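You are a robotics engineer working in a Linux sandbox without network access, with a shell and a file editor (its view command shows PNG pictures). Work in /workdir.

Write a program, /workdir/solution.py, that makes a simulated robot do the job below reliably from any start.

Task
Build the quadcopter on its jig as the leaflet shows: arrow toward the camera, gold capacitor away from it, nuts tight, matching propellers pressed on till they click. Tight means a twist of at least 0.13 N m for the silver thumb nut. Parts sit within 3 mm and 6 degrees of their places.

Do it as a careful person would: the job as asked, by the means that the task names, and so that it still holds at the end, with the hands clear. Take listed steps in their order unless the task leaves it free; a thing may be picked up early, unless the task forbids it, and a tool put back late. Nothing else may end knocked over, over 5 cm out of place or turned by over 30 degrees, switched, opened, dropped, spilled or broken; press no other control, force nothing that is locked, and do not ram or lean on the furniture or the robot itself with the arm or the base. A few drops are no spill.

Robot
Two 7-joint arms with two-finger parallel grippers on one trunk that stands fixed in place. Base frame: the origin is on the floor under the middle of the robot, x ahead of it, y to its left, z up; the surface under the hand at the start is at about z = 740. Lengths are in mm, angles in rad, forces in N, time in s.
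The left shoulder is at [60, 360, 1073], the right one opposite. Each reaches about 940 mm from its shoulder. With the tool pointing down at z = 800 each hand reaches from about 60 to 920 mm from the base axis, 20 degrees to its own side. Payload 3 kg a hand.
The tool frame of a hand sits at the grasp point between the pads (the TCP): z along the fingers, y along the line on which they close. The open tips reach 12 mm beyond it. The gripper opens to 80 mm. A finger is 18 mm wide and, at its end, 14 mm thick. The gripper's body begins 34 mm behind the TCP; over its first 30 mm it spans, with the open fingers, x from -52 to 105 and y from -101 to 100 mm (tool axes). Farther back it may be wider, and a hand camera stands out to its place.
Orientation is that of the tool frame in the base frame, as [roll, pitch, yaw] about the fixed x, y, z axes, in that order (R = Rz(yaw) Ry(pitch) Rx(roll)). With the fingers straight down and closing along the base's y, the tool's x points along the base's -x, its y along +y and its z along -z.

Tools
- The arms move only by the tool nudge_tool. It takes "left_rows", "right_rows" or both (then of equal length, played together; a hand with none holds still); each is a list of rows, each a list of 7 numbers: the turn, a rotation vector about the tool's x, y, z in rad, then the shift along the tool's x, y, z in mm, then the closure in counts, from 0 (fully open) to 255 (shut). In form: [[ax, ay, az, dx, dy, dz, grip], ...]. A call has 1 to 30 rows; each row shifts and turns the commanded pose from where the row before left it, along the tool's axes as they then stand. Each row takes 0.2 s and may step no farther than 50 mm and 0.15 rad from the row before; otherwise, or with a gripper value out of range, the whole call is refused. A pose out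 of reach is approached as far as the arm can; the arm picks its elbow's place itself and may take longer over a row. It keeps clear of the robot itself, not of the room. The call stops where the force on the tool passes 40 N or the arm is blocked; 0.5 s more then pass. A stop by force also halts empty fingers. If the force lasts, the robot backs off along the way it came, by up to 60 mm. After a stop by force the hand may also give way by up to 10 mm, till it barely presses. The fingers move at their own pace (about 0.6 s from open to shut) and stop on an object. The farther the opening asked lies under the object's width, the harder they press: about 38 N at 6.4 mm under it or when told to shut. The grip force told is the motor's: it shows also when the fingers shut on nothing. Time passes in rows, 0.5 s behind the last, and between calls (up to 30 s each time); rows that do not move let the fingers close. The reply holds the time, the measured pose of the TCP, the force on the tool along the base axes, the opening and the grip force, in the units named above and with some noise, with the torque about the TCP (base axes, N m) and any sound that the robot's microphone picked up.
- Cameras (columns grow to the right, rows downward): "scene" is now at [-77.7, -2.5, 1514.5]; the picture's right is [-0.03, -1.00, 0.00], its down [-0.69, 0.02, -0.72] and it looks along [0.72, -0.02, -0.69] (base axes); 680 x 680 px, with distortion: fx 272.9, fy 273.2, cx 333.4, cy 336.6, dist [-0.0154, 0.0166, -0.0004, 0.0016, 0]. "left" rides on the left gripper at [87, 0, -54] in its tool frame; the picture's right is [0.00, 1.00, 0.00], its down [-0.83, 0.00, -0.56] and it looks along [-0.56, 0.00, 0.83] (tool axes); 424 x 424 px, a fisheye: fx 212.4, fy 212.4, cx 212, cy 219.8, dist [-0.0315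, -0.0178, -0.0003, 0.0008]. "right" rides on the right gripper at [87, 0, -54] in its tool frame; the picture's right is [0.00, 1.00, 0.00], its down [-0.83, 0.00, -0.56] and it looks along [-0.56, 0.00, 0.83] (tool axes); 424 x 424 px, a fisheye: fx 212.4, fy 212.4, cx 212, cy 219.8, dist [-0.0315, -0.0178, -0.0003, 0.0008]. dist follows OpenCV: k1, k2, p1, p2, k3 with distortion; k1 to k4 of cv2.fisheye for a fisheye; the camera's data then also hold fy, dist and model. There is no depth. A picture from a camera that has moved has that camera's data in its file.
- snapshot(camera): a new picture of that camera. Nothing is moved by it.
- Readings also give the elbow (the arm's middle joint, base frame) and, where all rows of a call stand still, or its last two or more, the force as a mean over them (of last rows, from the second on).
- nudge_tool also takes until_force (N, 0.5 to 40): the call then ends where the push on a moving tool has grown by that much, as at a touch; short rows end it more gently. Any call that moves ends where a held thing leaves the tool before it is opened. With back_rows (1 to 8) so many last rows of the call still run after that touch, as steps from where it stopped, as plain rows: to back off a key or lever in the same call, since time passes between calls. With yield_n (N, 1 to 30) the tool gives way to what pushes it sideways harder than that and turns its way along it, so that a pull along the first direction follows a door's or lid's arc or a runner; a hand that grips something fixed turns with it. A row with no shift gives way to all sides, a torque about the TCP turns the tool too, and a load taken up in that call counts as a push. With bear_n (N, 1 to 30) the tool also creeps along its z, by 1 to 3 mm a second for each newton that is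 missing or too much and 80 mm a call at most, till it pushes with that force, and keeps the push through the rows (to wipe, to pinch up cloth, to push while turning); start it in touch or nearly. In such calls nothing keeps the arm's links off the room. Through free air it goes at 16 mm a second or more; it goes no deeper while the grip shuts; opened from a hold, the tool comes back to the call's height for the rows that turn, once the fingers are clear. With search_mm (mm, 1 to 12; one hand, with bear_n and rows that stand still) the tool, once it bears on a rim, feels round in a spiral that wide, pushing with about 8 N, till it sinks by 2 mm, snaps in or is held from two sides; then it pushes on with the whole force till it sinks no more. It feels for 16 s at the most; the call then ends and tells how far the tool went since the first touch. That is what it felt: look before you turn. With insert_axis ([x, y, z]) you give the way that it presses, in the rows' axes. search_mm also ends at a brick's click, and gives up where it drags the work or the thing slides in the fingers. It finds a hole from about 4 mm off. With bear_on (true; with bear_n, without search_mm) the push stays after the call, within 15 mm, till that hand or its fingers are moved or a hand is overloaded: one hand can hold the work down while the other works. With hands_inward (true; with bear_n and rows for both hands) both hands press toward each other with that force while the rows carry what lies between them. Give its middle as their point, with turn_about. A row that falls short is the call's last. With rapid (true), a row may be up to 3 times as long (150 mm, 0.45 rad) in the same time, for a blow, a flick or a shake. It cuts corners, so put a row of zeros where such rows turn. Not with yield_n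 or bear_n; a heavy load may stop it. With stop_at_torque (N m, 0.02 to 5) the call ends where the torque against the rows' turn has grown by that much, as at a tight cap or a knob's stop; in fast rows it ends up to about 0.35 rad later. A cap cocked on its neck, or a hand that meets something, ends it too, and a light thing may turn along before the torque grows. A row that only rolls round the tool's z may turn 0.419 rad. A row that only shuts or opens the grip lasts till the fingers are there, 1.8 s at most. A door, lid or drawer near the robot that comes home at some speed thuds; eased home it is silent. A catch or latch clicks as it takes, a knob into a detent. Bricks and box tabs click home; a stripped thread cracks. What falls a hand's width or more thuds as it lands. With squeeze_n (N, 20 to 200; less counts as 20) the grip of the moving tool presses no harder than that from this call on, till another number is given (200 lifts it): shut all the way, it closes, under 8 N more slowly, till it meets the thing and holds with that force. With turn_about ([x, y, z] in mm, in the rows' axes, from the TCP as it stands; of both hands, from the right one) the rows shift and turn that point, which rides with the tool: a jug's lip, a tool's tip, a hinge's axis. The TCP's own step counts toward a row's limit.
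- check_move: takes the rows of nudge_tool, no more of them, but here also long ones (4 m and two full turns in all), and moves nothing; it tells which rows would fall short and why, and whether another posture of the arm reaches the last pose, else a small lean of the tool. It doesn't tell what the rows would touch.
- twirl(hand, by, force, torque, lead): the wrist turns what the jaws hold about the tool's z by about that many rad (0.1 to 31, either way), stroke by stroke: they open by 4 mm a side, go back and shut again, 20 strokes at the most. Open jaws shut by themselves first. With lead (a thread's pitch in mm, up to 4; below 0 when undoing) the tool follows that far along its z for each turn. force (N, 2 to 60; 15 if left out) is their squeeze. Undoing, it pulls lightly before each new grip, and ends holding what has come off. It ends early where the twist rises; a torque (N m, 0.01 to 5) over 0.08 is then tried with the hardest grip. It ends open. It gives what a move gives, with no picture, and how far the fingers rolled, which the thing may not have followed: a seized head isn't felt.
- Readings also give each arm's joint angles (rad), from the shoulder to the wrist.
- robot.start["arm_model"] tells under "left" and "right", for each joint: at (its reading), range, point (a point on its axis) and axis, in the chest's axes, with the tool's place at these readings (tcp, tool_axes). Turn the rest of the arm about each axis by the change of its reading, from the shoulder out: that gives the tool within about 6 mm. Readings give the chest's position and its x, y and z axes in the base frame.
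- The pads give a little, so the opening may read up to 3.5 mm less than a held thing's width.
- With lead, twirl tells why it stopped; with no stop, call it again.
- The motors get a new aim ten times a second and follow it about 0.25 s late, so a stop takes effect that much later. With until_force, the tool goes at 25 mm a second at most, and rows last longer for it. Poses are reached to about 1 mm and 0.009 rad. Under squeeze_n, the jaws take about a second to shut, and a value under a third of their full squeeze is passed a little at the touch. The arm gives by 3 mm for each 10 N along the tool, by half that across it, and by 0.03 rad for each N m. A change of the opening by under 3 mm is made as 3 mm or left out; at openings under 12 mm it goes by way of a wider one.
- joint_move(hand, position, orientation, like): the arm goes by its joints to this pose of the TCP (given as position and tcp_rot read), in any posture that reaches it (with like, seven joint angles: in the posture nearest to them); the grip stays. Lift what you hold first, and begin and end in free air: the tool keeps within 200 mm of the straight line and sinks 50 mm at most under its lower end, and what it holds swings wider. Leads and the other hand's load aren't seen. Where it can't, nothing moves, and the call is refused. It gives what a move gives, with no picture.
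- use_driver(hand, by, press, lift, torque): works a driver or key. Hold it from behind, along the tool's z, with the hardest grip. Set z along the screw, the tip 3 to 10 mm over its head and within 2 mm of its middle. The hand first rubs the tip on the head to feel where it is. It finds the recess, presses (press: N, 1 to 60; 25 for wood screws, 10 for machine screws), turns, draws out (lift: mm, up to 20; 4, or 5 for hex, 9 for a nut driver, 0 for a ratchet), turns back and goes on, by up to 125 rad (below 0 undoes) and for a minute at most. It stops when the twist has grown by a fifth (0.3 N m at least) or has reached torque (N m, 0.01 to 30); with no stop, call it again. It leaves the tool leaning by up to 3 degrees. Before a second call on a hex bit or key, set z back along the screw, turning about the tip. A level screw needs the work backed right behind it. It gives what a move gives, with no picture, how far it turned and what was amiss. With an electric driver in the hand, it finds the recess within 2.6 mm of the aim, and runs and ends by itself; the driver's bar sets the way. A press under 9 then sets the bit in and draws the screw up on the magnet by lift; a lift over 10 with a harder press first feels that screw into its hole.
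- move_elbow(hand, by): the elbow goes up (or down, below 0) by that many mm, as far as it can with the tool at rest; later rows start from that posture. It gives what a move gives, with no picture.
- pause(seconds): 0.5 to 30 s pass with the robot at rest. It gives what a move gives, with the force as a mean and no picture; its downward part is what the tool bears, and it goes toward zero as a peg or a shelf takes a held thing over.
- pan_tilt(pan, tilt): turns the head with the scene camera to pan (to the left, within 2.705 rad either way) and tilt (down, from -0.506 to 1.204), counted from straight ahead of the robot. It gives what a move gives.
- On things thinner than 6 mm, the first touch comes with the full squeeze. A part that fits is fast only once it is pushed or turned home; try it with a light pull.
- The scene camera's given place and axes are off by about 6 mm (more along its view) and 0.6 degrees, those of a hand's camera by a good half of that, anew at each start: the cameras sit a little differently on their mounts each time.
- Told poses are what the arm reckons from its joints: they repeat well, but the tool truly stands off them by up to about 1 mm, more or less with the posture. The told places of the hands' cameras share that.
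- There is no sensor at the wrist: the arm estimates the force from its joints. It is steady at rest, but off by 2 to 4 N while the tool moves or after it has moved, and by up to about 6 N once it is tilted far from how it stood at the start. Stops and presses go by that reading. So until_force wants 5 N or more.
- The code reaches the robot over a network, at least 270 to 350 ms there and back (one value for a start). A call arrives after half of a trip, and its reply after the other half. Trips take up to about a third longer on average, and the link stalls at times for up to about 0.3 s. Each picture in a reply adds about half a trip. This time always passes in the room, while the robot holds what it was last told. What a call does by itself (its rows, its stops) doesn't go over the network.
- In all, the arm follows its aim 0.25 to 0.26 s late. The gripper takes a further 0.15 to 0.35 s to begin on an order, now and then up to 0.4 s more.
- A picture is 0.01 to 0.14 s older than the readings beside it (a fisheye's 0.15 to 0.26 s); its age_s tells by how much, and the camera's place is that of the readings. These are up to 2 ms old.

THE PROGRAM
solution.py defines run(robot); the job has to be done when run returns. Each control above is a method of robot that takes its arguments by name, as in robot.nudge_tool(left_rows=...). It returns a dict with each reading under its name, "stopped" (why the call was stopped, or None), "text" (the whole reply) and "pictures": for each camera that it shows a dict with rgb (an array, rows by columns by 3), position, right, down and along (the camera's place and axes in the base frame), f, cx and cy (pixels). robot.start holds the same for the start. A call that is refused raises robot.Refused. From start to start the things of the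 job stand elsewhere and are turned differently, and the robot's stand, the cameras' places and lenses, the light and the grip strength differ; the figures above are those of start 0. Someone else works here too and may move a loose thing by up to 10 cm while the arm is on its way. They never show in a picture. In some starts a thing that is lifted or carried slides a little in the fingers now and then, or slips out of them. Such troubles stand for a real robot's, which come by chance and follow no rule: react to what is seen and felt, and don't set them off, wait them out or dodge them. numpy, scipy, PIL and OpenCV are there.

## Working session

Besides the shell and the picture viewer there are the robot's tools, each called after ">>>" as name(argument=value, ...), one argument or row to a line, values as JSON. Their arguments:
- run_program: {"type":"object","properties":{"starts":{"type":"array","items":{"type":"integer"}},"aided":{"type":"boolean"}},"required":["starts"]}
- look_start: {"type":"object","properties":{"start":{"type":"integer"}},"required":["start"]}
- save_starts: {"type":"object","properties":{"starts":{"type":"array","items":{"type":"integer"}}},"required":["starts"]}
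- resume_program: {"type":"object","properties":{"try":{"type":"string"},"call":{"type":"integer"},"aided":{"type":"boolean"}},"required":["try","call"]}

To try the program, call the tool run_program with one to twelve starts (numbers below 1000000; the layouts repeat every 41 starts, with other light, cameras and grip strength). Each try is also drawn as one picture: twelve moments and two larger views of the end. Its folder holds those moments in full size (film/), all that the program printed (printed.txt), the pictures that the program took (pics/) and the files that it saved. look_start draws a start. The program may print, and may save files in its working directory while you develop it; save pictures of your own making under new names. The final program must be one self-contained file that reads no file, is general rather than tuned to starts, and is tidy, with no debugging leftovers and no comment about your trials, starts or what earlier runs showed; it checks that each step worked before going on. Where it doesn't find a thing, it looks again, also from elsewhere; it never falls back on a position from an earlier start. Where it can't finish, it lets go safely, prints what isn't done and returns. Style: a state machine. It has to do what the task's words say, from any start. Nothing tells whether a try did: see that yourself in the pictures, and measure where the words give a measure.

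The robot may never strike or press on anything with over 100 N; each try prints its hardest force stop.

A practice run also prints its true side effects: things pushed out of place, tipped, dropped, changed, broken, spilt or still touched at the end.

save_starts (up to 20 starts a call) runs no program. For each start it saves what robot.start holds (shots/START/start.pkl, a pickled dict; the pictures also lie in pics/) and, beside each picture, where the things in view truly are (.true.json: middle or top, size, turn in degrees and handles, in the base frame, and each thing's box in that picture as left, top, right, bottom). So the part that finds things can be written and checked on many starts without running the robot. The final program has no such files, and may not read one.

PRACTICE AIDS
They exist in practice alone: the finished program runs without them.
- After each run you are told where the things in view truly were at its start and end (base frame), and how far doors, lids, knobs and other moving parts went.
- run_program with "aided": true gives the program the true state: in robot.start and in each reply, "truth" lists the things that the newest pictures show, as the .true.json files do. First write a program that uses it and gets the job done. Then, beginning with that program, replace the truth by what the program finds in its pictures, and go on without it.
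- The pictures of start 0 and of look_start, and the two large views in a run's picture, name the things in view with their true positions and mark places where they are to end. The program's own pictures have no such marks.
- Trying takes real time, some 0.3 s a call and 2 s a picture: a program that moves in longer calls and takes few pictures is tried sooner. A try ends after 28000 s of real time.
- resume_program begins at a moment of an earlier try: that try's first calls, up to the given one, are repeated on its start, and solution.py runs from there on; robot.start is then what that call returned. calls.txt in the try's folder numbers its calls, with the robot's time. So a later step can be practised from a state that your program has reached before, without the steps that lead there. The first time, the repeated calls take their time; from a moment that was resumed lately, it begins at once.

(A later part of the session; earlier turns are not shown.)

```bash
cd /workdir; cat dev/lg.sh dev/sl.sh; n=$(grep -n "near right propeller" runs/041_start21/log.txt | head -1 | cut -d: -f1); tail -n +$((n-12)) runs/041_start21/log.txt | sed 's/np.float64//g' | cut -c1-260 | head -150
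```

```text
#!/bin/bash
# usage: lg.sh run from to [maxlines]
awk -v a=$2 -v b=$3 'match($0,/^\[[0-9]+\]/){n=substr($0,2,RLENGTH-2)+0} n>=a&&n<=b' /workdir/runs/$1/log.txt | grep -vE "^\[[0-9]+\] (take_stock|next_step)" | sed -E -e "s/'hand': //; s/ M\[[^]]*\]//; s/nudge_tool //; s/'until_force'/uf/; s/ \([0-9]+s cpu [0-9]+\)//; s/, 'stopped in row.*//; s/stopped in row ([0-9]+) \((left|right) hand\): the force on the tool/r\1/; s/ t[0-9.]+ / /; s/ +/ /g; s/, 'insert_axis[^}]*//" | cut -c1-${W:-170} | head -${4:-60}
#!/bin/bash
# short log of the newest (or given) run
r=${1:-$(ls /workdir/runs | tail -1)}
W=${W:-150} /workdir/dev/lg.sh $r ${2:-0} 9999 9999 | grep -v "refine\|\] *tilt 0$\|uf: 7.0} ->.*{}$\|\] measure_part\|\] grasp\|\] let_go\|\] choose_part\|\] recover\|DROPPED" | head -${3:-60}
   #670 t1965.1 nudge_tool {} -> p[835.9, -87.3, 805.6] F[-3.3, -2.0, 20.4] M[-0.19, 0.16, 0.08] g16.2/33.1 {}
   #671 t1966.5 nudge_tool {} -> p[835.9, -87.2, 804.8] F[-5.4, -3.3, 23.1] M[-0.19, 0.11, 0.04] g16.2/32.9 {'heard': 'snap'}
   #672 t1967.7 nudge_tool {} -> p[836.0, -87.0, 804.8] F[-4.6, -3.0, 23.0] M[-0.16, 0.09, 0.06] g16.2/32.6 {}
   #673 t1969.8 nudge_tool {} -> p[835.9, -87.2, 804.9] F[2.4, 2.9, 7.3] M[-0.05, -0.08, 0.04] g16.2/33.1 {}
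   #674 t1971.0 nudge_tool {} -> p[835.7, -87.4, 804.9] F[1.0, 2.5, 2.3] M[0.03, -0.06, 0.06] g16.2/33.0 {}
   part vs seat [-0.49  0.67  0.15  0.24 -0.19 -0.02] held [ 0.45  0.06  1.2  -0.39 -0.13 -0.79]
[674] let_go far right propeller (2780s cpu 77)
   #676 t1974.0 nudge_tool {} -> p[834.6, -86.3, 809.6] F[-0.4, 1.2, -1.5] M[-0.13, -0.07, -0.04] g30.0/0.0 {'right hand out of reach, approached as far as the arm can': 'row 1 (row 1: joint 4 at its end (1 is at the shoulder); short by 6.0 mm and 0.0 rad)'}
[676] inspect far right propeller (2785s cpu 77)
   refine ['orange propeller'] [677] d [-0.16  0.01  1.41  0.04  0.18 -0.2 ] at [837.33 -89.22 788.02 -45.99] tilt 0 agreed 0.86
[677] choose_part far right propeller (2786s cpu 77)
[677] next_step far right propeller (2786s cpu 77)
[677] take_stock near right propeller (2786s cpu 77)
[677] choose_part near right propeller (2786s cpu 77)
   plan left grip [  3.82   1.54 -17.92   5.95 -30.61  21.46] open 13 cost 21.8  twist -51 spare 4
[677] measure_part near right propeller (2786s cpu 77)
   #678 t1976.7 nudge_tool {} -> p[837.2, -85.3, 890.9] F[-0.6, 1.8, -1.2] M[-0.31, -0.04, 0.01] g30.0/0.2 {'right hand out of reach, approached as far as the arm can': 'row 4 (row 4: joint 4 at its end (1 is at the shoulder); short by 33.0 mm and 0.0 rad)', '
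   refine ['green propeller'] [683, 685] d [-4.01  0.64 -0.77 -0.   -0.   -0.15] at [889.52 131.36 739.03 149.44] tilt 0 agreed 0.89
[685] grasp near right propeller (2794s cpu 78)
   #687 t1990.4 nudge_tool {'until_force': 7.0} -> p[883.1, 140.1, 771.0] F[-0.5, -0.9, -0.1] M[0.07, -0.17, 0.14] g30.0/0.1 {}
   #688 t1992.8 nudge_tool {'until_force': 7.0} -> p[887.4, 134.6, 758.6] F[0.5, 0.6, 2.7] M[0.03, 0.04, -0.08] g30.0/0.0 {}
   held [ 0.33 -0.02 -0.11 -0.09  0.34 -0.11] gap 15.9
[693] carry near right propeller (2800s cpu 78)
   #694 t2000.5 nudge_tool {} -> p[837.1, -85.3, 890.9] F[-0.3, 1.3, -1.0] M[-0.22, 0.02, 0.19] g30.0/0.1 {'right hand out of reach, approached as far as the arm can': 'row 2 (row 2: joint 4 at its end (1 is at the shoulder); short by 31.0 mm and 0.0 rad)', 'q
   #695 t2004.9 nudge_tool {} -> p[689.3, 15.6, 848.2] F[1.4, 0.8, 2.1] M[-0.03, 0.15, -0.27] g15.9/33.1 {'left hand out of reach, approached as far as the arm can': 'row 18 (row 18: the arm would meet the other arm; short by 13.0 mm and 0.052 rad)'}
   PRINT near right propeller: the hand didn't get over the seat
[695] set_aside near right propeller (2805s cpu 78)
[695] set_down near right propeller (2805s cpu 78)
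   #696 t2006.1 nudge_tool {} -> p[835.9, -84.9, 891.0] F[-0.8, 0.7, -0.3] M[-0.18, 0.04, 0.14] g30.0/0.0 {'right hand out of reach, approached as far as the arm can': 'row 2 (row 2: joint 4 at its end (1 is at the shoulder); short by 31.0 mm and 0.0 rad)', 'q
   #697 t2007.6 nudge_tool {} -> p[688.2, 14.2, 848.1] F[1.1, -0.1, 1.7] M[0.12, 0.23, 0.0] g15.9/33.1 {'left hand out of reach, approached as far as the arm can': 'row 3 (row 3: the arm would meet the other arm; short by 22.0 mm and 0.087 rad)'}
   #698 t2014.7 nudge_tool {'until_force': 7.0} -> p[667.2, 3.3, 830.3] F[1.2, -0.7, 4.2] M[0.14, 0.23, -0.02] g15.9/33.0 {}
   #701 t2018.5 nudge_tool {} -> p[667.1, 3.2, 829.8] F[0.6, 0.3, 2.0] M[0.02, 0.08, -0.23] g30.0/0.1 {'left hand out of reach, approached as far as the arm can': 'row 1 (row 1: the arm would meet the other arm; short by 14.0 mm and 0.0 rad)'}
[701] take_stock near right propeller (2827s cpu 78)
[701] choose_part near right propeller (2827s cpu 78)
   plan right grip [ -0.   0. -15.   0.   0.  22.] open 13 cost 3.7  twist 8 spare 176
[701] measure_part near right propeller (2828s cpu 78)
   #702 t2020.1 nudge_tool {} -> p[667.0, 3.2, 829.8] F[0.6, 0.3, 2.0] M[0.02, 0.08, -0.23] g30.0/0.1 {'left hand out of reach, approached as far as the arm can': 'row 1 (row 1: the arm would meet the other arm; short by 30.0 mm and 0.0 rad)'}
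   #703 t2021.4 nudge_tool {} -> p[836.4, -85.6, 890.7] F[-1.5, 1.8, 1.1] M[-0.31, -0.11, 0.07] g30.0/0.1 {'right hand out of reach, approached as far as the arm can': 'row 2 (row 2: joint 4 at its end (1 is at the shoulder); short by 31.0 mm and 0.0 rad)', 'q
   #705 t2022.9 nudge_tool {} -> p[836.3, -85.6, 890.7] F[-1.5, 1.7, 1.1] M[-0.3, -0.11, 0.07] g30.0/0.1 {'right hand out of reach, approached as far as the arm can': 'row 1 (row 1: joint 4 at its end (1 is at the shoulder); short by 24.0 mm and 0.087 rad)', '
   PRINT near right propeller: the part isn't where it was seen
[706] take_stock near right propeller (2832s cpu 78)
[706] search near right propeller (2832s cpu 78)
   #707 t2024.7 nudge_tool {} -> p[667.1, 3.2, 829.8] F[0.6, 0.3, 2.0] M[0.03, 0.08, -0.24] g30.0/0.1 {'left hand out of reach, approached as far as the arm can': 'row 1 (row 1: the arm would meet the other arm; short by 30.0 mm and 0.0 rad)'}
   #708 t2026.5 nudge_tool {} -> p[836.4, -85.6, 890.7] F[-1.5, 1.7, 1.1] M[-0.31, -0.12, 0.08] g79.9/0.0 {'right hand out of reach, approached as far as the arm can': 'row 2 (row 2: joint 4 at its end (1 is at the shoulder); short by 31.0 mm and 0.0 rad)', 'q
   #710 t2028.0 nudge_tool {} -> p[667.0, 3.2, 829.8] F[0.6, 0.3, 2.0] M[0.02, 0.08, -0.24] g30.0/0.1 {'left hand out of reach, approached as far as the arm can': 'row 1 (row 1: the arm would meet the other arm; short by 30.0 mm and 0.0 rad)'}
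   #711 t2029.2 nudge_tool {} -> p[836.4, -85.6, 890.7] F[-1.3, 1.6, 1.0] M[-0.29, -0.09, 0.06] g79.9/0.1 {'right hand out of reach, approached as far as the arm can': 'row 2 (row 2: joint 4 at its end (1 is at the shoulder); short by 31.0 mm and 0.0 rad)', 'q
   #713 t2030.8 nudge_tool {} -> p[667.0, 3.2, 829.8] F[0.6, 0.3, 2.1] M[0.03, 0.08, -0.23] g30.0/0.2 {'left hand out of reach, approached as far as the arm can': 'row 1 (row 1: the arm would meet the other arm; short by 30.0 mm and 0.0 rad)'}
   #714 t2032.0 nudge_tool {} -> p[836.3, -85.6, 890.7] F[-1.4, 1.6, 1.0] M[-0.3, -0.11, 0.08] g79.9/0.0 {'right hand out of reach, approached as far as the arm can': 'row 2 (row 2: joint 4 at its end (1 is at the shoulder); short by 31.0 mm and 0.0 rad)', 'q'
   #716 t2033.6 nudge_tool {} -> p[667.1, 3.2, 829.8] F[0.6, 0.2, 2.1] M[0.04, 0.09, -0.22] g30.0/0.0 {'left hand out of reach, approached as far as the arm can': 'row 1 (row 1: the arm would meet the other arm; short by 30.0 mm and 0.0 rad)'}
   #717 t2034.9 nudge_tool {} -> p[836.4, -85.6, 890.7] F[-1.4, 1.6, 1.1] M[-0.31, -0.1, 0.07] g79.9/0.1 {'right hand out of reach, approached as far as the arm can': 'row 2 (row 2: joint 4 at its end (1 is at the shoulder); short by 31.0 mm and 0.0 rad)', 'q'
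   #719 t2036.4 nudge_tool {} -> p[667.0, 3.2, 829.8] F[0.5, 0.3, 2.1] M[0.03, 0.08, -0.22] g30.0/0.0 {'left hand out of reach, approached as far as the arm can': 'row 1 (row 1: the arm would meet the other arm; short by 30.0 mm and 0.0 rad)'}
   #720 t2037.6 nudge_tool {} -> p[836.4, -85.6, 890.7] F[-1.4, 1.7, 1.1] M[-0.33, -0.11, 0.07] g79.9/0.0 {'right hand out of reach, approached as far as the arm can': 'row 2 (row 2: joint 4 at its end (1 is at the shoulder); short by 31.0 mm and 0.0 rad)', 'q
   #722 t2039.2 nudge_tool {} -> p[667.0, 3.2, 829.8] F[0.6, 0.3, 2.1] M[0.03, 0.08, -0.23] g30.0/0.0 {'left hand out of reach, approached as far as the arm can': 'row 1 (row 1: the arm would meet the other arm; short by 30.0 mm and 0.0 rad)'}
   #723 t2040.4 nudge_tool {} -> p[836.4, -85.6, 890.7] F[-1.5, 1.6, 1.1] M[-0.31, -0.13, 0.07] g79.9/0.0 {'right hand out of reach, approached as far as the arm can': 'row 2 (row 2: joint 4 at its end (1 is at the shoulder); short by 31.0 mm and 0.0 rad)', 'q
   #725 t2042.8 nudge_tool {} -> p[836.4, -85.6, 890.7] F[-1.5, 1.7, 1.0] M[-0.32, -0.12, 0.07] g79.9/0.0 {'right hand out of reach, approached as far as the arm can': 'row 2 (row 2: joint 4 at its end (1 is at the shoulder); short by 31.0 mm and 0.0 rad)', 'q
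   #726 t2044.6 nudge_tool {} -> p[667.0, 3.2, 829.8] F[0.5, 0.3, 2.1] M[0.04, 0.07, -0.23] g79.9/0.0 {'left hand out of reach, approached as far as the arm can': 'row 1 (row 1: the arm would meet the other arm; short by 20.0 mm and 0.0 rad)'}
   #728 t2046.4 nudge_tool {} -> p[836.4, -85.6, 890.7] F[-1.4, 1.7, 1.1] M[-0.33, -0.11, 0.07] g79.9/0.0 {'right hand out of reach, approached as far as the arm can': 'row 2 (row 2: joint 4 at its end (1 is at the shoulder); short by 31.0 mm and 0.0 rad)', 'q
   #729 t2047.5 nudge_tool {} -> p[667.1, 3.2, 829.8] F[0.6, 0.2, 2.1] M[0.04, 0.07, -0.23] g79.9/0.2 {'left hand out of reach, approached as far as the arm can': 'row 1 (row 1: the arm would meet the other arm; short by 21.0 mm and 0.0 rad)'}
   #731 t2049.2 nudge_tool {} -> p[836.4, -85.6, 890.7] F[-1.4, 1.7, 1.0] M[-0.32, -0.13, 0.07] g79.9/0.0 {'right hand out of reach, approached as far as the arm can': 'row 2 (row 2: joint 4 at its end (1 is at the shoulder); short by 31.0 mm and 0.0 rad)', 'q
   #732 t2050.3 nudge_tool {} -> p[667.0, 3.2, 829.8] F[0.7, 0.2, 2.1] M[0.04, 0.09, -0.22] g79.9/0.1 {'left hand out of reach, approached as far as the arm can': 'row 1 (row 1: the arm would meet the other arm; short by 21.0 mm and 0.0 rad)'}
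   #734 t2052.1 nudge_tool {} -> p[836.4, -85.6, 890.7] F[-1.4, 1.8, 1.1] M[-0.33, -0.12, 0.06] g79.9/0.0 {'right hand out of reach, approached as far as the arm can': 'row 2 (row 2: joint 4 at its end (1 is at the shoulder); short by 31.0 mm and 0.0 rad)', 'q
   #735 t2053.1 nudge_tool {} -> p[667.0, 3.2, 829.8] F[0.6, 0.2, 2.1] M[0.04, 0.09, -0.23] g79.9/0.0 {'left hand out of reach, approached as far as the arm can': 'row 1 (row 1: the arm would meet the other arm; short by 21.0 mm and 0.0 rad)'}
   #737 t2054.9 nudge_tool {} -> p[836.3, -85.6, 890.7] F[-1.5, 1.7, 1.0] M[-0.32, -0.13, 0.07] g79.9/0.1 {'right hand out of reach, approached as far as the arm can': 'row 2 (row 2: joint 4 at its end (1 is at the shoulder); short by 31.0 mm and 0.0 rad)', 'q
   #738 t2055.9 nudge_tool {} -> p[667.0, 3.2, 829.8] F[0.6, 0.2, 2.1] M[0.05, 0.08, -0.23] g79.9/0.0 {'left hand out of reach, approached as far as the arm can': 'row 1 (row 1: the arm would meet the other arm; short by 21.0 mm and 0.0 rad)'}
   refine ['green propeller'] [727, 730, 733, 736, 739] d [ 0.  0.  0. -0.  0.  0.] at [ 659.62  -87.2   788.79 -136.03] tilt 0 agreed 0.00
   refine ['green propeller'] [727, 730, 733, 736, 739] d [ 1.61 -0.76 -3.29 -0.   -0.   -0.52] at [644.85 -15.18 741.79 -20.45] tilt 0 agreed 0.42
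   refine ['green propeller'] [727, 730, 733, 736, 739] d [ 1.95 -1.2  -4.49 -1.38 -2.25  1.13] at [646.04 -11.95 744.39 -18.27] tilt 24 agreed 0.82
   refine ['green propeller'] [727, 730, 733, 736, 739] d [ 21.28 -14.64 -15.32 -22.9  -10.24   6.54] at [645.5  -11.55 745.94 -17.96] tilt 25 agreed 0.79
   refine ['green propeller'] [727, 730, 733, 736, 739] d [-3.85 -1.37  0.47  4.4   2.33  6.64] at [620.47  -1.35 784.02  39.4 ] tilt 108 agreed 0.28
   refine ['green propeller'] [727, 730, 733, 736, 739] d [  2.77   0.78   0.17   5.15 -10.32 -16.19] at [645.7  -18.75 748.62 -31.77] tilt 51 agreed 0.33
   refine ['green propeller'] [727, 730, 733, 736, 739] d [-4.12 -0.6   5.49 30.32 -4.88 -5.57] at [640.96 -15.41 758.38  32.25] tilt 153 agreed 0.89
   refine ['green propeller'] [727, 730, 733, 736, 739] d [-10.11  -4.63   9.99  10.99  -7.41  -2.59] at [640.92 -15.4  758.42  32.25] tilt 153 agreed 0.89
   refine ['green propeller'] [727, 730, 733, 736, 739] d [-12.88  -7.41  11.41  24.    -6.64  -3.85] at [640.87 -15.41 758.47  32.47] tilt 153 agreed 0.89
   refine ['green propeller'] [727, 730, 733, 736, 739] d [-0.16 -1.45  1.35  4.13 -0.31  2.5 ] at [604.14   7.91 765.34 131.71] tilt 76 agreed 0.14
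   refine ['green propeller'] [727, 730, 733, 736, 739] d [-2.67 -0.14  0.38  1.7   6.04  7.94] at [602.05   6.62 758.13 145.79] tilt 66 agreed 0.15
   refine ['green propeller'] [727, 730, 733, 736, 739] d [ 1.31  1.08  3.07  0.82  0.56 -0.19] at [641.01 -15.39 758.32 -20.63] tilt 153 agreed 0.89
    green propeller [852.41 438.6  739.03  29.54] tilt 0
    green propeller [640.96 -15.41 758.38  32.25] tilt 153
[739] choose_part near right propeller (2863s cpu 85)
   plan right grip [  -0.94    0.72    5.97   11.12 -178.08   10.14] open 13 cost 133.2 ASIDE [ 638.98 -541.4   774.63] twist 39 spare 180
[739] measure_part near right propeller (2866s cpu 88)
   #740 t2065.4 nudge_tool {} -> p[667.0, 3.2, 829.8] F[0.6, 0.3, 2.1] M[0.05, 0.07, -0.24] g79.9/0.0 {'left hand out of reach, approached as far as the arm can': 'row 1 (row 1: the arm would meet the other arm; short by 30.0 mm and 0.0 rad)'}
   #741 t2067.2 nudge_tool {} -> p[836.4, -85.6, 890.7] F[-1.5, 1.7, 1.1] M[-0.33, -0.13, 0.06] g29.7/0.0 {'right hand out of reach, approached as far as the arm can': 'row 2 (row 2: joint 4 at its end (1 is at the shoulder); short by 31.0 mm and 0.0 rad)', 'q
   #743 t2068.8 nudge_tool {} -> p[836.4, -85.6, 890.7] F[-1.5, 1.7, 1.1] M[-0.33, -0.13, 0.07] g29.7/0.1 {'right hand out of reach, approached as far as the arm can': 'row 1 (row 1: joint 4 at its end (1 is at the shoulder); short by 37.0 mm and 0.087 rad)', 
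   PRINT near right propeller: the part isn't where it was seen
[744] take_stock near right propeller (2874s cpu 88)
[744] search near right propeller (2874s cpu 88)
   #745 t2070.7 nudge_tool {} -> p[667.1, 3.2, 829.8] F[0.6, 0.3, 2.1] M[0.04, 0.09, -0.25] g79.9/0.0 {'left hand out of reach, approached as far as the arm can': 'row 1 (row 1: the arm would meet the other arm; short by 30.0 mm and 0.0 rad)'}
   #746 t2072.6 nudge_tool {} -> p[836.3, -85.6, 890.7] F[-1.4, 1.7, 0.9] M[-0.32, -0.13, 0.06] g79.9/0.0 {'right hand out of reach, approached as far as the arm can': 'row 2 (row 2: joint 4 at its end (1 is at the shoulder); short by 31.0 mm and 0.0 rad)', 'q
   #748 t2074.0 nudge_tool {} -> p[667.0, 3.2, 829.8] F[0.7, 0.2, 2.0] M[0.04, 0.09, -0.23] g79.9/0.1 {'left hand out of reach, approached as far as the arm can': 'row 1 (row 1: the arm would meet the other arm; short by 30.0 mm and 0.0 rad)'}
   #749 t2075.3 nudge_tool {} -> p[836.4, -85.6, 890.7] F[-1.5, 1.7, 1.0] M[-0.32, -0.13, 0.08] g79.9/0.0 {'right hand out of reach, approached as far as the arm can': 'row 2 (row 2: joint 4 at its end (1 is at the shoulder); short by 31.0 mm and 0.0 rad)', 'q
   #751 t2076.8 nudge_tool {} -> p[667.0, 3.2, 829.8] F[0.7, 0.2, 2.1] M[0.04, 0.09, -0.23] g79.9/0.1 {'left hand out of reach, approached as far as the arm can': 'row 1 (row 1: the arm would meet the other arm; short by 30.0 mm and 0.0 rad)'}
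   #752 t2078.0 nudge_tool {} -> p[836.4, -85.6, 890.7] F[-1.5, 1.8, 1.0] M[-0.34, -0.13, 0.06] g79.9/0.0 {'right hand out of reach, approached as far as the arm can': 'row 2 (row 2: joint 4 at its end (1 is at the shoulder); short by 31.0 mm and 0.0 rad)', 'q
   #754 t2079.5 nudge_tool {} -> p[667.0, 3.2, 829.8] F[0.7, 0.3, 2.1] M[0.02, 0.1, -0.24] g79.9/0.1 {'left hand out of reach, approached as far as the arm can': 'row 1 (row 1: the arm would meet the other arm; short by 30.0 mm and 0.0 rad)'}
   #755 t2080.7 nudge_tool {} -> p[836.3, -85.6, 890.7] F[-1.5, 1.6, 1.0] M[-0.32, -0.14, 0.07] g79.9/0.0 {'right hand out of reach, approached as far as the arm can': 'row 2 (row 2: joint 4 at its end (1 is at the shoulder); short by 31.0 mm and 0.0 rad)', 'q
   #757 t2082.2 nudge_tool {} -> p[667.0, 3.2, 829.8] F[0.6, 0.3, 2.1] M[0.02, 0.1, -0.25] g79.9/0.2 {'left hand out of reach, approached as far as the arm can': 'row 1 (row 1: the arm would meet the other arm; short by 30.0 mm and 0.0 rad)'}
   #758 t2083.5 nudge_tool {} -> p[836.4, -85.6, 890.7] F[-1.6, 1.8, 1.1] M[-0.34, -0.14, 0.07] g79.9/0.1 {'right hand out of reach, approached as far as the arm can': 'row 2 (row 2: joint 4 at its end (1 is at the shoulder); short by 31.0 mm and 0.0 rad)', 'q
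   #760 t2085.1 nudge_tool {} -> p[667.0, 3.2, 829.8] F[0.6, 0.3, 2.1] M[0.03, 0.09, -0.24] g79.9/0.1 {'left hand out of reach, approached as far as the arm can': 'row 1 (row 1: the arm would meet the other arm; short by 30.0 mm and 0.0 rad)'}
   #761 t2086.3 nudge_tool {} -> p[836.3, -85.6, 890.7] F[-1.5, 1.7, 1.0] M[-0.32, -0.13, 0.07] g79.9/0.1 {'right hand out of reach, approached as far as the arm can': 'row 2 (row 2: joint 4 at its end (1 is at the shoulder); short by 31.0 mm and 0.0 rad)', 'q
   #763 t2088.6 nudge_tool {} -> p[836.4, -85.6, 890.7] F[-1.5, 1.6, 1.1] M[-0.32, -0.12, 0.08] g79.9/0.0 {'right hand out of reach, approached as far as the arm can': 'row 2 (row 2: joint 4 at its end (1 is at the shoulder); short by 31.0 mm and 0.0 rad)', 'q
   #764 t2089.7 nudge_tool {} -> p[667.0, 3.2, 829.8] F[0.6, 0.2, 2.1] M[0.02, 0.1, -0.24] g79.9/0.1 {'left hand out of reach, approached as far as the arm can': 'row 1 (row 1: the arm would meet the other arm; short by 20.0 mm and 0.0 rad)'}
   #766 t2091.4 nudge_tool {} -> p[836.3, -85.6, 890.7] F[-1.5, 1.6, 1.1] M[-0.31, -0.12, 0.08] g79.9/0.2 {'right hand out of reach, approached as far as the arm can': 'row 2 (row 2: joint 4 at its end (1 is at the shoulder); short by 31.0 mm and 0.0 rad)', 'q
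   #767 t2092.3 nudge_tool {} -> p[667.0, 3.2, 829.8] F[0.6, 0.2, 2.0] M[0.02, 0.09, -0.23] g79.9/0.0 {'left hand out of reach, approached as far as the arm can': 'row 1 (row 1: the arm would meet the other arm; short by 21.0 mm and 0.0 rad)'}
   #769 t2094.2 nudge_tool {} -> p[836.4, -85.6, 890.7] F[-1.6, 1.6, 1.0] M[-0.32, -0.13, 0.07] g79.9/0.0 {'right hand out of reach, approached as far as the arm can': 'row 2 (row 2: joint 4 at its end (1 is at the shoulder); short by 31.0 mm and 0.0 rad)', 'q
   #770 t2095.3 nudge_tool {} -> p[667.0, 3.2, 829.8] F[0.6, 0.2, 2.1] M[0.03, 0.09, -0.24] g79.9/0.1 {'left hand out of reach, approached as far as the arm can': 'row 1 (row 1: the arm would meet the other arm; short by 20.0 mm and 0.0 rad)'}
   #772 t2097.1 nudge_tool {} -> p[836.4, -85.6, 890.7] F[-1.5, 1.7, 1.1] M[-0.34, -0.13, 0.07] g79.9/0.0 {'right hand out of reach, approached as far as the arm can': 'row 2 (row 2: joint 4 at its end (1 is at the shoulder); short by 31.0 mm and 0.0 rad)', 'q
   #773 t2098.2 nudge_tool {} -> p[667.0, 3.2, 829.8] F[0.7, 0.2, 2.0] M[0.05, 0.1, -0.25] g79.9/0.0 {'left hand out of reach, approached as far as the arm can': 'row 1 (row 1: the arm would meet the other arm; short by 20.0 mm and 0.0 rad)'}
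   #775 t2100.0 nudge_tool {} -> p[836.4, -85.6, 890.7] F[-1.6, 1.6, 1.0] M[-0.32, -0.14, 0.08] g79.9/0.1 {'right hand out of reach, approached as far as the arm can': 'row 2 (row 2: joint 4 at its end (1 is at the shoulder); short by 31.0 mm and 0.0 rad)', 'q
   #776 t2101.1 nudge_tool {} -> p[667.0, 3.2, 829.8] F[0.6, 0.2, 2.1] M[0.04, 0.09, -0.24] g79.9/0.1 {'left hand out of reach, approached as far as the arm can': 'row 1 (row 1: the arm would meet the other arm; short by 20.0 mm and 0.0 rad)'}
   #778 t2102.8 nudge_tool {} -> p[836.4, -85.6, 890.7] F[-1.4, 1.7, 1.1] M[-0.33, -0.12, 0.07] g79.9/0.0 {'right hand out of reach, approached as far as the arm can': 'row 2 (row 2: joint 4 at its end (1 is at the shoulder); short by 31.0 mm and 0.0 rad)', 'q
   #779 t2103.9 nudge_tool {} -> p[667.0, 3.2, 829.8] F[0.6, 0.2, 2.1] M[0.04, 0.09, -0.24] g79.9/0.0 {'left hand out of reach, approached as far as the arm can': 'row 1 (row 1: the arm would meet the other arm; short by 20.0 mm and 0.0 rad)'}
   refine ['green propeller'] [765, 768, 771, 774, 777, 780] d [ 0.  0.  0. -0.  0.  0.] at [ 659.62  -87.2   788.79 -136.03] tilt 0 agreed 0.00
   refine ['green propeller'] [765, 768, 771, 774, 777, 780] d [ 2.97 -1.21  0.77 -0.   -0.   -0.94] at [644.76 -15.16 741.76 -20.46] tilt 0 agreed 0.42
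   refine ['green propeller'] [765, 768, 771, 774, 777, 780] d [ 1.04 -1.   -4.5  -1.36 -2.18  1.11] at [646.03 -11.92 744.36 -18.26] tilt 23 agreed 0.83
   refine ['green propeller'] [765, 768, 771, 774, 777, 780] d [  5.45  -5.66  -9.2  -12.74 -19.67   5.84] at [620.6   -2.05 745.26 -18.52] tilt 33 agreed 0.22
   refine ['green propeller'] [765, 768, 771, 774, 777, 780] d [-2.64  3.26 -2.18  3.84  0.63  2.38] at [621.    -0.9  791.38  38.61] tilt 107 agreed 0.25
   refine ['green propeller'] [765, 768, 771, 774, 777, 780] d [ -2.46  -0.86   3.26   5.66 -13.05 -14.49] at [639.46 -16.34 754.27 -32.97] tilt 54 agreed 0.48
   refine ['green propeller'] [765, 768, 771, 774, 777, 780] d [  1.01   1.61   4.02 -21.34   3.18  -3.41] at [640.99 -15.41 758.28 -20.73] tilt 153 agreed 0.92
   refine ['green propeller'] [765, 768, 771, 774, 777, 780] d [-14.29  -7.    10.08  25.12  -1.4   -1.06] at [640.92 -15.42 758.35  32.27] tilt 153 agreed 0.92
   refine ['green propeller'] [765, 768, 771, 774, 777, 780] d [-8.45 -4.19  9.02 17.3  -3.87 -2.29] at [640.98 -15.4  758.29  31.98] tilt 153 agreed 0.92
   refine ['green propeller'] [765, 768, 771, 774, 777, 780] d [-0.8  -1.54  0.3  -3.13  4.37 10.68] at [604.61   8.28 763.57 132.68] tilt 83 agreed 0.15
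   refine ['green propeller'] [765, 768, 771, 774, 777, 780] d [-33.75  13.8  -17.39  20.45  12.01   7.12] at [645.25 -11.58 744.37 158.  ] tilt 25 agreed 0.73
   refine ['green propeller'] [765, 768, 771, 774, 777, 780] d [ 6.12  0.93  3.82 -1.93 -0.66  0.76] at [641.02 -15.41 758.25 -20.68] tilt 153 agreed 0.92
    green propeller [852.41 438.6  739.03  29.54] tilt 0
    green propeller [640.99 -15.41 758.28 -20.73] tilt 153
[780] choose_part near right propeller (2908s cpu 96)
   plan right grip [  -2.13   -1.29    5.54   11.69 -155.95   -6.71] open 13 cost 128.6 ASIDE [ 636.14 -532.68  801.58] twist -115 spare 199
[780] measure_part near right propeller (2910s cpu 98)
   #781 t2114.4 nudge_tool {} -> p[667.0, 3.2, 829.8] F[0.6, 0.2, 2.1] M[0.03, 0.1, -0.23] g79.9/0.0 {'left hand out of reach, approached as far as the arm can': 'row 1 (row 1: the arm would meet the other arm; short by 30.0 mm and 0.0 rad)'}
   #782 t2116.3 nudge_tool {} -> p[836.4, -85.6, 890.7] F[-1.6, 1.6, 1.1] M[-0.31, -0.14, 0.07] g30.5/0.0 {'right hand out of reach, approached as far as the arm can': 'row 2 (row 2: joint 4 at its end (1 is at the shoulder); short by 31.0 mm and 0.0 rad)', 'q
   #784 t2118.0 nudge_tool {} -> p[835.2, -83.5, 890.0] F[-1.3, 1.2, 0.9] M[-0.13, -0.2, 0.07] g30.5/0.0 {'right hand out of reach, approached as far as the arm can': 'row 1 (row 1: joint 4 at its end (1 is at the shoulder); short by 5.0 mm and 0.052 rad)', 'q
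   PRINT near right propeller: the part isn't where it was seen
[785] take_stock near right propeller (2918s cpu 99)
[785] search near right propeller (2918s cpu 99)
   #786 t2119.8 nudge_tool {} -> p[667.0, 3.3, 829.8] F[0.7, -0.1, 1.3] M[0.11, 0.1, -0.2] g79.9/0.1 {'left hand out of reach, approached as far as the arm can': 'row 1 (row 1: the arm would meet the other arm; short by 30.0 mm and 0.0 rad)'}
   #787 t2121.6 nudge_tool {} -> p[835.2, -84.5, 889.9] F[-0.8, 0.9, 0.5] M[-0.14, 0.01, 0.05] g79.9/0.1 {'right hand out of reach, approached as far as the arm can': 'row 2 (row 2: joint 4 at its end (1 is at the shoulder); short by 30.0 mm and 0.0 rad)', 'q'
   #789 t2123.2 nudge_tool {} -> p[667.0, 3.2, 829.8] F[0.6, -0.2, 1.3] M[0.12, 0.09, -0.2] g79.9/0.1 {'left hand out of reach, approached as far as the arm can': 'row 1 (row 1: the arm would meet the other arm; short by 30.0 mm and 0.0 rad)'}
   #790 t2124.5 nudge_tool {} -> p[834.1, -84.4, 889.8] F[-0.3, 0.9, 0.7] M[-0.11, -0.01, 0.0] g79.9/0.1 {'right hand out of reach, approached as far as the arm can': 'row 2 (row 2: joint 4 at its end (1 is at the shoulder); short by 30.0 mm and 0.0 rad)', 'q'
   #792 t2126.1 nudge_tool {} -> p[667.0, 3.2, 829.8] F[0.6, -0.2, 1.4] M[0.12, 0.09, -0.2] g79.9/0.0 {'left hand out of reach, approached as far as the arm can': 'row 1 (row 1: the arm would meet the other arm; short by 30.0 mm and 0.0 rad)'}
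   #793 t2127.4 nudge_tool {} -> p[834.3, -84.4, 890.1] F[-0.2, 0.9, 0.8] M[-0.11, -0.01, -0.01] g79.9/0.0 {'right hand out of reach, approached as far as the arm can': 'row 2 (row 2: joint 4 at its end (1 is at the shoulder); short by 30.0 mm and 0.0 rad)', '
   #795 t2128.9 nudge_tool {} -> p[667.0, 3.2, 829.8] F[0.7, -0.3, 1.3] M[0.13, 0.1, -0.18] g79.9/0.1 {'left hand out of reach, approached as far as the arm can': 'row 1 (row 1: the arm would meet the other arm; short by 30.0 mm and 0.0 rad)'}
   #796 t2130.1 nudge_tool {} -> p[833.1, -84.4, 889.7] F[-1.6, 1.4, 0.3] M[-0.2, -0.21, -0.03] g79.9/0.1 {'right hand out of reach, approached as far as the arm can': 'row 2 (row 2: joint 4 at its end (1 is at the shoulder); short by 30.0 mm and 0.0 rad)', 'q
   #798 t2131.6 nudge_tool {} -> p[666.9, 3.0, 829.7] F[0.7, -0.3, 1.3] M[0.14, 0.1, -0.19] g79.9/0.2 {'left hand out of reach, approached as far as the arm can': 'row 1 (row 1: the arm would meet the other arm; short by 30.0 mm and 0.0 rad)'}
   #799 t2132.9 nudge_tool {} -> p[833.1, -84.5, 889.7] F[-1.7, 1.4, 0.2] M[-0.2, -0.22, -0.01] g79.9/0.1 {'right hand out of reach, approached as far as the arm can': 'row 2 (row 2: joint 4 at its end (1 is at the shoulder); short by 30.0 mm and 0.0 rad)', 'q
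   #801 t2134.4 nudge_tool {} -> p[666.9, 3.0, 829.7] F[0.7, -0.3, 1.3] M[0.14, 0.1, -0.19] g79.9/0.1 {'left hand out of reach, approached as far as the arm can': 'row 1 (row 1: the arm would meet the other arm; short by 30.0 mm and 0.0 rad)'}
   #802 t2135.8 nudge_tool {} -> p[832.4, -83.2, 890.2] F[-2.0, 2.9, -0.6] M[-0.37, -0.28, 0.04] g79.9/0.1 {'right hand out of reach, approached as far as the arm can': 'row 2 (row 2: joint 4 at its end (1 is at the shoulder); short by 30.0 mm and 0.0 rad)', '
   #804 t2138.1 nudge_tool {} -> p[832.7, -84.2, 890.1] F[-1.5, 2.3, -1.4] M[-0.41, -0.3, 0.1] g79.9/0.0 {'right hand out of reach, approached as far as the arm can': 'row 2 (row 2: joint 4 at its end (1 is at the shoulder); short by 30.0 mm and 0.0 rad)', 'q'
   #805 t2139.1 nudge_tool {} -> p[667.0, 3.1, 829.8] F[2.1, 0.5, 2.0] M[0.17, 0.2, -0.26] g79.9/0.0 {'left hand out of reach, approached as far as the arm can': 'row 1 (row 1: the arm would meet the other arm; short by 20.0 mm and 0.0 rad)'}
   #807 t2140.8 nudge_tool {} -> p[831.7, -84.5, 890.0] F[-2.1, 1.7, -1.0] M[-0.3, -0.31, 0.04] g79.9/0.0 {'right hand out of reach, approached as far as the arm can': 'row 2 (row 2: joint 4 at its end (1 is at the shoulder); short by 30.0 mm and 0.0 rad)', 'q
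   #808 t2141.8 nudge_tool {} -> p[667.0, 3.2, 829.8] F[2.2, 0.4, 1.9] M[0.16, 0.2, -0.27] g79.9/0.1 {'left hand out of reach, approached as far as the arm can': 'row 1 (row 1: the arm would meet the other arm; short by 21.0 mm and 0.0 rad)'}
```

```bash
cd /workdir; n=$(grep -n "far right propeller" runs/041_start21/log.txt | head -1 | cut -d: -f1); tail -n +$((n-3)) runs/041_start21/log.txt | sed 's/np.float64//g' | cut -c1-420 | head -62; grep -E "^#|^ *(67[4-9]|694) " runs/041_start21/calls.txt | cut -c1-600; echo; for r in runs/041* runs/038*; do echo $r $(grep -c "out of reach" $r/log.txt) $(grep -c "'q':" $r/log.txt) $(grep -c "joint_move" $r/log.txt); done
```

```text
   OFFSETS frame [ 1.9  -0.39 -1.27 -1.03] jig [ 0.74 -1.47 -2.32 -2.16] props [] slack False round 1
   PROPS []
[616] next_step  (2667s cpu 72)
[616] take_stock far right propeller (2667s cpu 72)
[616] choose_part far right propeller (2667s cpu 72)
   plan left grip [  3.43   0.73 -17.73   2.72 -25.9   11.79] open 13 cost 27.1 ASIDE [590.73  43.43 758.53] twist -22 spare 17
[616] measure_part far right propeller (2670s cpu 74)
   refine ['orange propeller'] [622, 624] d [ 0.36  0.11 -0.32 -0.   -0.    0.46] at [909.81 295.78 739.8   -8.92] tilt 0 agreed 0.97
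[624] grasp far right propeller (2679s cpu 75)
   #626 t1885.1 nudge_tool {'until_force': 7.0} -> p[901.5, 299.5, 770.9] F[-1.9, -0.6, 1.8] M[0.06, -0.15, 0.17] g30.2/0.1 {}
   #627 t1887.3 nudge_tool {'until_force': 7.0} -> p[907.2, 297.2, 758.6] F[-0.3, 0.6, 2.3] M[0.0, 0.16, -0.08] g30.2/0.0 {}
   held [ 0.38  0.01 -0.67  0.04  0.18  0.03] gap 16.2
[632] set_down far right propeller (2685s cpu 75)
   #636 t1905.0 nudge_tool {'until_force': 7.0} -> p[590.9, 43.5, 760.2] F[0.8, -1.5, 2.3] M[0.37, -0.09, 0.11] g16.2/33.0 {}
[638] take_stock far right propeller (2695s cpu 75)
[638] choose_part far right propeller (2695s cpu 75)
   plan right grip [  2.16  -0.46 -17.02  -1.68 -15.94 -11.92] open 13 cost 8.4  twist -73 spare 152
[638] measure_part far right propeller (2696s cpu 75)
   refine ['orange propeller'] [645, 647] d [-3.02 -0.27 -0.59 -0.    0.    0.08] at [589.24  40.75 739.22 -90.29] tilt 0 agreed 0.98
[647] grasp far right propeller (2706s cpu 76)
   #649 t1930.6 nudge_tool {'until_force': 7.0} -> p[590.9, 34.4, 771.0] F[1.8, 0.6, 0.2] M[-0.05, 0.17, 0.19] g29.7/0.1 {}
   #650 t1932.9 nudge_tool {'until_force': 7.0} -> p[590.8, 38.3, 758.3] F[-1.5, 0.8, -0.8] M[-0.23, -0.18, 0.16] g29.7/0.1 {}
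   held [-0.25  0.04  0.68  0.09  0.22 -0.42] gap 16.2
[653] carry far right propeller (2711s cpu 76)
[656] align far right propeller (2717s cpu 76)
   #659 t1949.6 nudge_tool {} -> p[837.8, -84.9, 822.9] F[-1.8, 1.5, 0.9] M[-0.03, -0.14, 0.13] g16.2/32.5 {'right hand out of reach, approached as far as the arm can': 'row 2 (row 2: joint 4 at its end (1 is at the shoulder); short by 11.0 mm and 0.0 rad)'}
   refine ['orange propeller'] [662] d [-0.44  0.05 -0.68  0.41 -0.27  0.49] at [838.48 -88.32 799.83 -44.9 ] tilt 0 agreed 0.70
   refine ['orange propeller'] [662] d [-0.93  0.1  -0.85  0.35 -0.37  0.33] at [838.18 -87.94 799.66 -45.06] tilt 0 agreed 0.73
   refine ['orange propeller'] [662] d [-1.22  0.02  2.17  0.2  -0.13  0.39] at [837.93 -87.78 799.69 -44.99] tilt 0 agreed 0.75
   refine ['orange propeller'] [662] d [-1.92  0.05  4.26 -0.11  1.48  0.76] at [837.46 -87.26 798.78 -44.63] tilt 2 agreed 0.71
   refine ['orange motor arm'] [658, 660, 662] d [ 0.45  0.34  0.18 -0.01  0.   -0.34] at [837.43 -89.34 762.47 -45.8 ] tilt 0 agreed 0.79
   part vs seat [ 0.65  0.21 13.54 -0.15  0.02 -0.12] held [ 0.45  0.06  1.2  -0.39 -0.13 -0.79]
[664] insert far right propeller (2727s cpu 76)
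   #665 t1957.6 nudge_tool {'until_force': 7.0} -> p[835.4, -88.1, 806.2] F[-1.2, 2.3, 2.4] M[-0.07, -0.05, 0.1] g16.2/32.9 {}
   part vs seat [-0.24 -0.04  1.44  0.21 -0.08 -0.02] held [ 0.45  0.06  1.2  -0.39 -0.13 -0.79]
[665] press_home far right propeller (2733s cpu 76)
   #666 t1959.3 nudge_tool {} -> p[835.3, -88.1, 806.1] F[-0.1, 1.6, 6.6] M[-0.08, 0.03, 0.08] g16.2/33.1 {}
   #667 t1960.7 nudge_tool {} -> p[835.4, -88.0, 806.1] F[-1.2, 0.8, 10.1] M[-0.09, 0.09, 0.09] g16.2/32.9 {}
   #668 t1962.2 nudge_tool {} -> p[835.6, -87.9, 806.0] F[0.7, 0.2, 13.9] M[-0.13, 0.14, 0.05] g16.2/33.1 {}
   #669 t1963.6 nudge_tool {} -> p[835.8, -87.6, 805.9] F[-0.5, -0.8, 17.2] M[-0.17, 0.15, 0.08] g16.2/33.2 {}
   #670 t1965.1 nudge_tool {} -> p[835.9, -87.3, 805.6] F[-3.3, -2.0, 20.4] M[-0.19, 0.16, 0.08] g16.2/33.1 {}
   #671 t1966.5 nudge_tool {} -> p[835.9, -87.2, 804.8] F[-5.4, -3.3, 23.1] M[-0.19, 0.11, 0.04] g16.2/32.9 {'heard': 'snap'}
   #672 t1967.7 nudge_tool {} -> p[836.0, -87.0, 804.8] F[-4.6, -3.0, 23.0] M[-0.16, 0.09, 0.06] g16.2/32.6 {}
   #673 t1969.8 nudge_tool {} -> p[835.9, -87.2, 804.9] F[2.4, 2.9, 7.3] M[-0.05, -0.08, 0.04] g16.2/33.1 {}
   #674 t1971.0 nudge_tool {} -> p[835.7, -87.4, 804.9] F[1.0, 2.5, 2.3] M[0.03, -0.06, 0.06] g16.2/33.0 {}
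   part vs seat [-0.49  0.67  0.15  0.24 -0.19 -0.02] held [ 0.45  0.06  1.2  -0.39 -0.13 -0.79]
[674] let_go far right propeller (2780s cpu 77)
   #676 t1974.0 nudge_tool {} -> p[834.6, -86.3, 809.6] F[-0.4, 1.2, -1.5] M[-0.13, -0.07, -0.04] g30.0/0.0 {'right hand out of reach, approached as far as the arm can': 'row 1 (row 1: joint 4 at its end (1 is at the shoulder); short by 6.0 mm and 0.0 rad)'}
[676] inspect far right propeller (2785s cpu 77)
   refine ['orange propeller'] [677] d [-0.16  0.01  1.41  0.04  0.18 -0.2 ] at [837.33 -89.22 788.02 -45.99] tilt 0 agreed 0.86
[677] choose_part far right propeller (2786s cpu 77)
[677] next_step far right propeller (2786s cpu 77)
[677] take_stock near right propeller (2786s cpu 77)
[677] choose_part near right propeller (2786s cpu 77)
   plan left grip [  3.82   1.54 -17.92   5.95 -30.61  21.46] open 13 cost 21.8  twist -51 spare 4
[677] measure_part near right propeller (2786s cpu 77)
   #678 t1976.7 nudge_tool {} -> p[837.2, -85.3, 890.9] F[-0.6, 1.8, -1.2] M[-0.31, -0.04, 0.01] g30.0/0.2 {'right hand out of reach, approached as far as the arm can': 'row 4 (row 4: joint 4 at its end (1 is at the shoulder); short by 33.0 mm and 0.0 rad)', 'q': '[0.452, 1.564, -1.553, 0.098, 1.325, 1.428, 0.976]'}
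   refine ['green propeller'] [683, 685] d [-4.01  0.64 -0.77 -0.   -0.   -0.15] at [889.52 131.36 739.03 149.44] tilt 0 agreed 0.89
[685] grasp near right propeller (2794s cpu 78)
   #687 t1990.4 nudge_tool {'until_force': 7.0} -> p[883.1, 140.1, 771.0] F[-0.5, -0.9, -0.1] M[0.07, -0.17, 0.14] g30.0/0.1 {}
   #688 t1992.8 nudge_tool {'until_force': 7.0} -> p[887.4, 134.6, 758.6] F[0.5, 0.6, 2.7] M[0.03, 0.04, -0.08] g30.0/0.0 {}
   held [ 0.33 -0.02 -0.11 -0.09  0.34 -0.11] gap 15.9
674 1971.0 s nudge_tool
675 1973.0 s nudge_tool
676 1974.0 s nudge_tool
677 1974.4 s snapshot
678 1976.7 s nudge_tool
679 1981.4 s nudge_tool
694 2000.5 s nudge_tool

runs/041_start12 0 0 0
runs/041_start13 1 0 0
runs/041_start15 1 0 0
runs/041_start16 0 0 0
runs/041_start20 0 0 0
runs/041_start21 182 89 0
runs/041_start24 0 0 0
runs/041_start27 1 0 0
runs/038_start14 0 0 0
runs/038_start17 1 0 0
runs/038_start18 30 39 0
runs/038_start19 0 0 0
runs/038_start22 0 0 0
runs/038_start23 40 52 0
runs/038_start25 2 0 0
runs/038_start26 1 0 0
```

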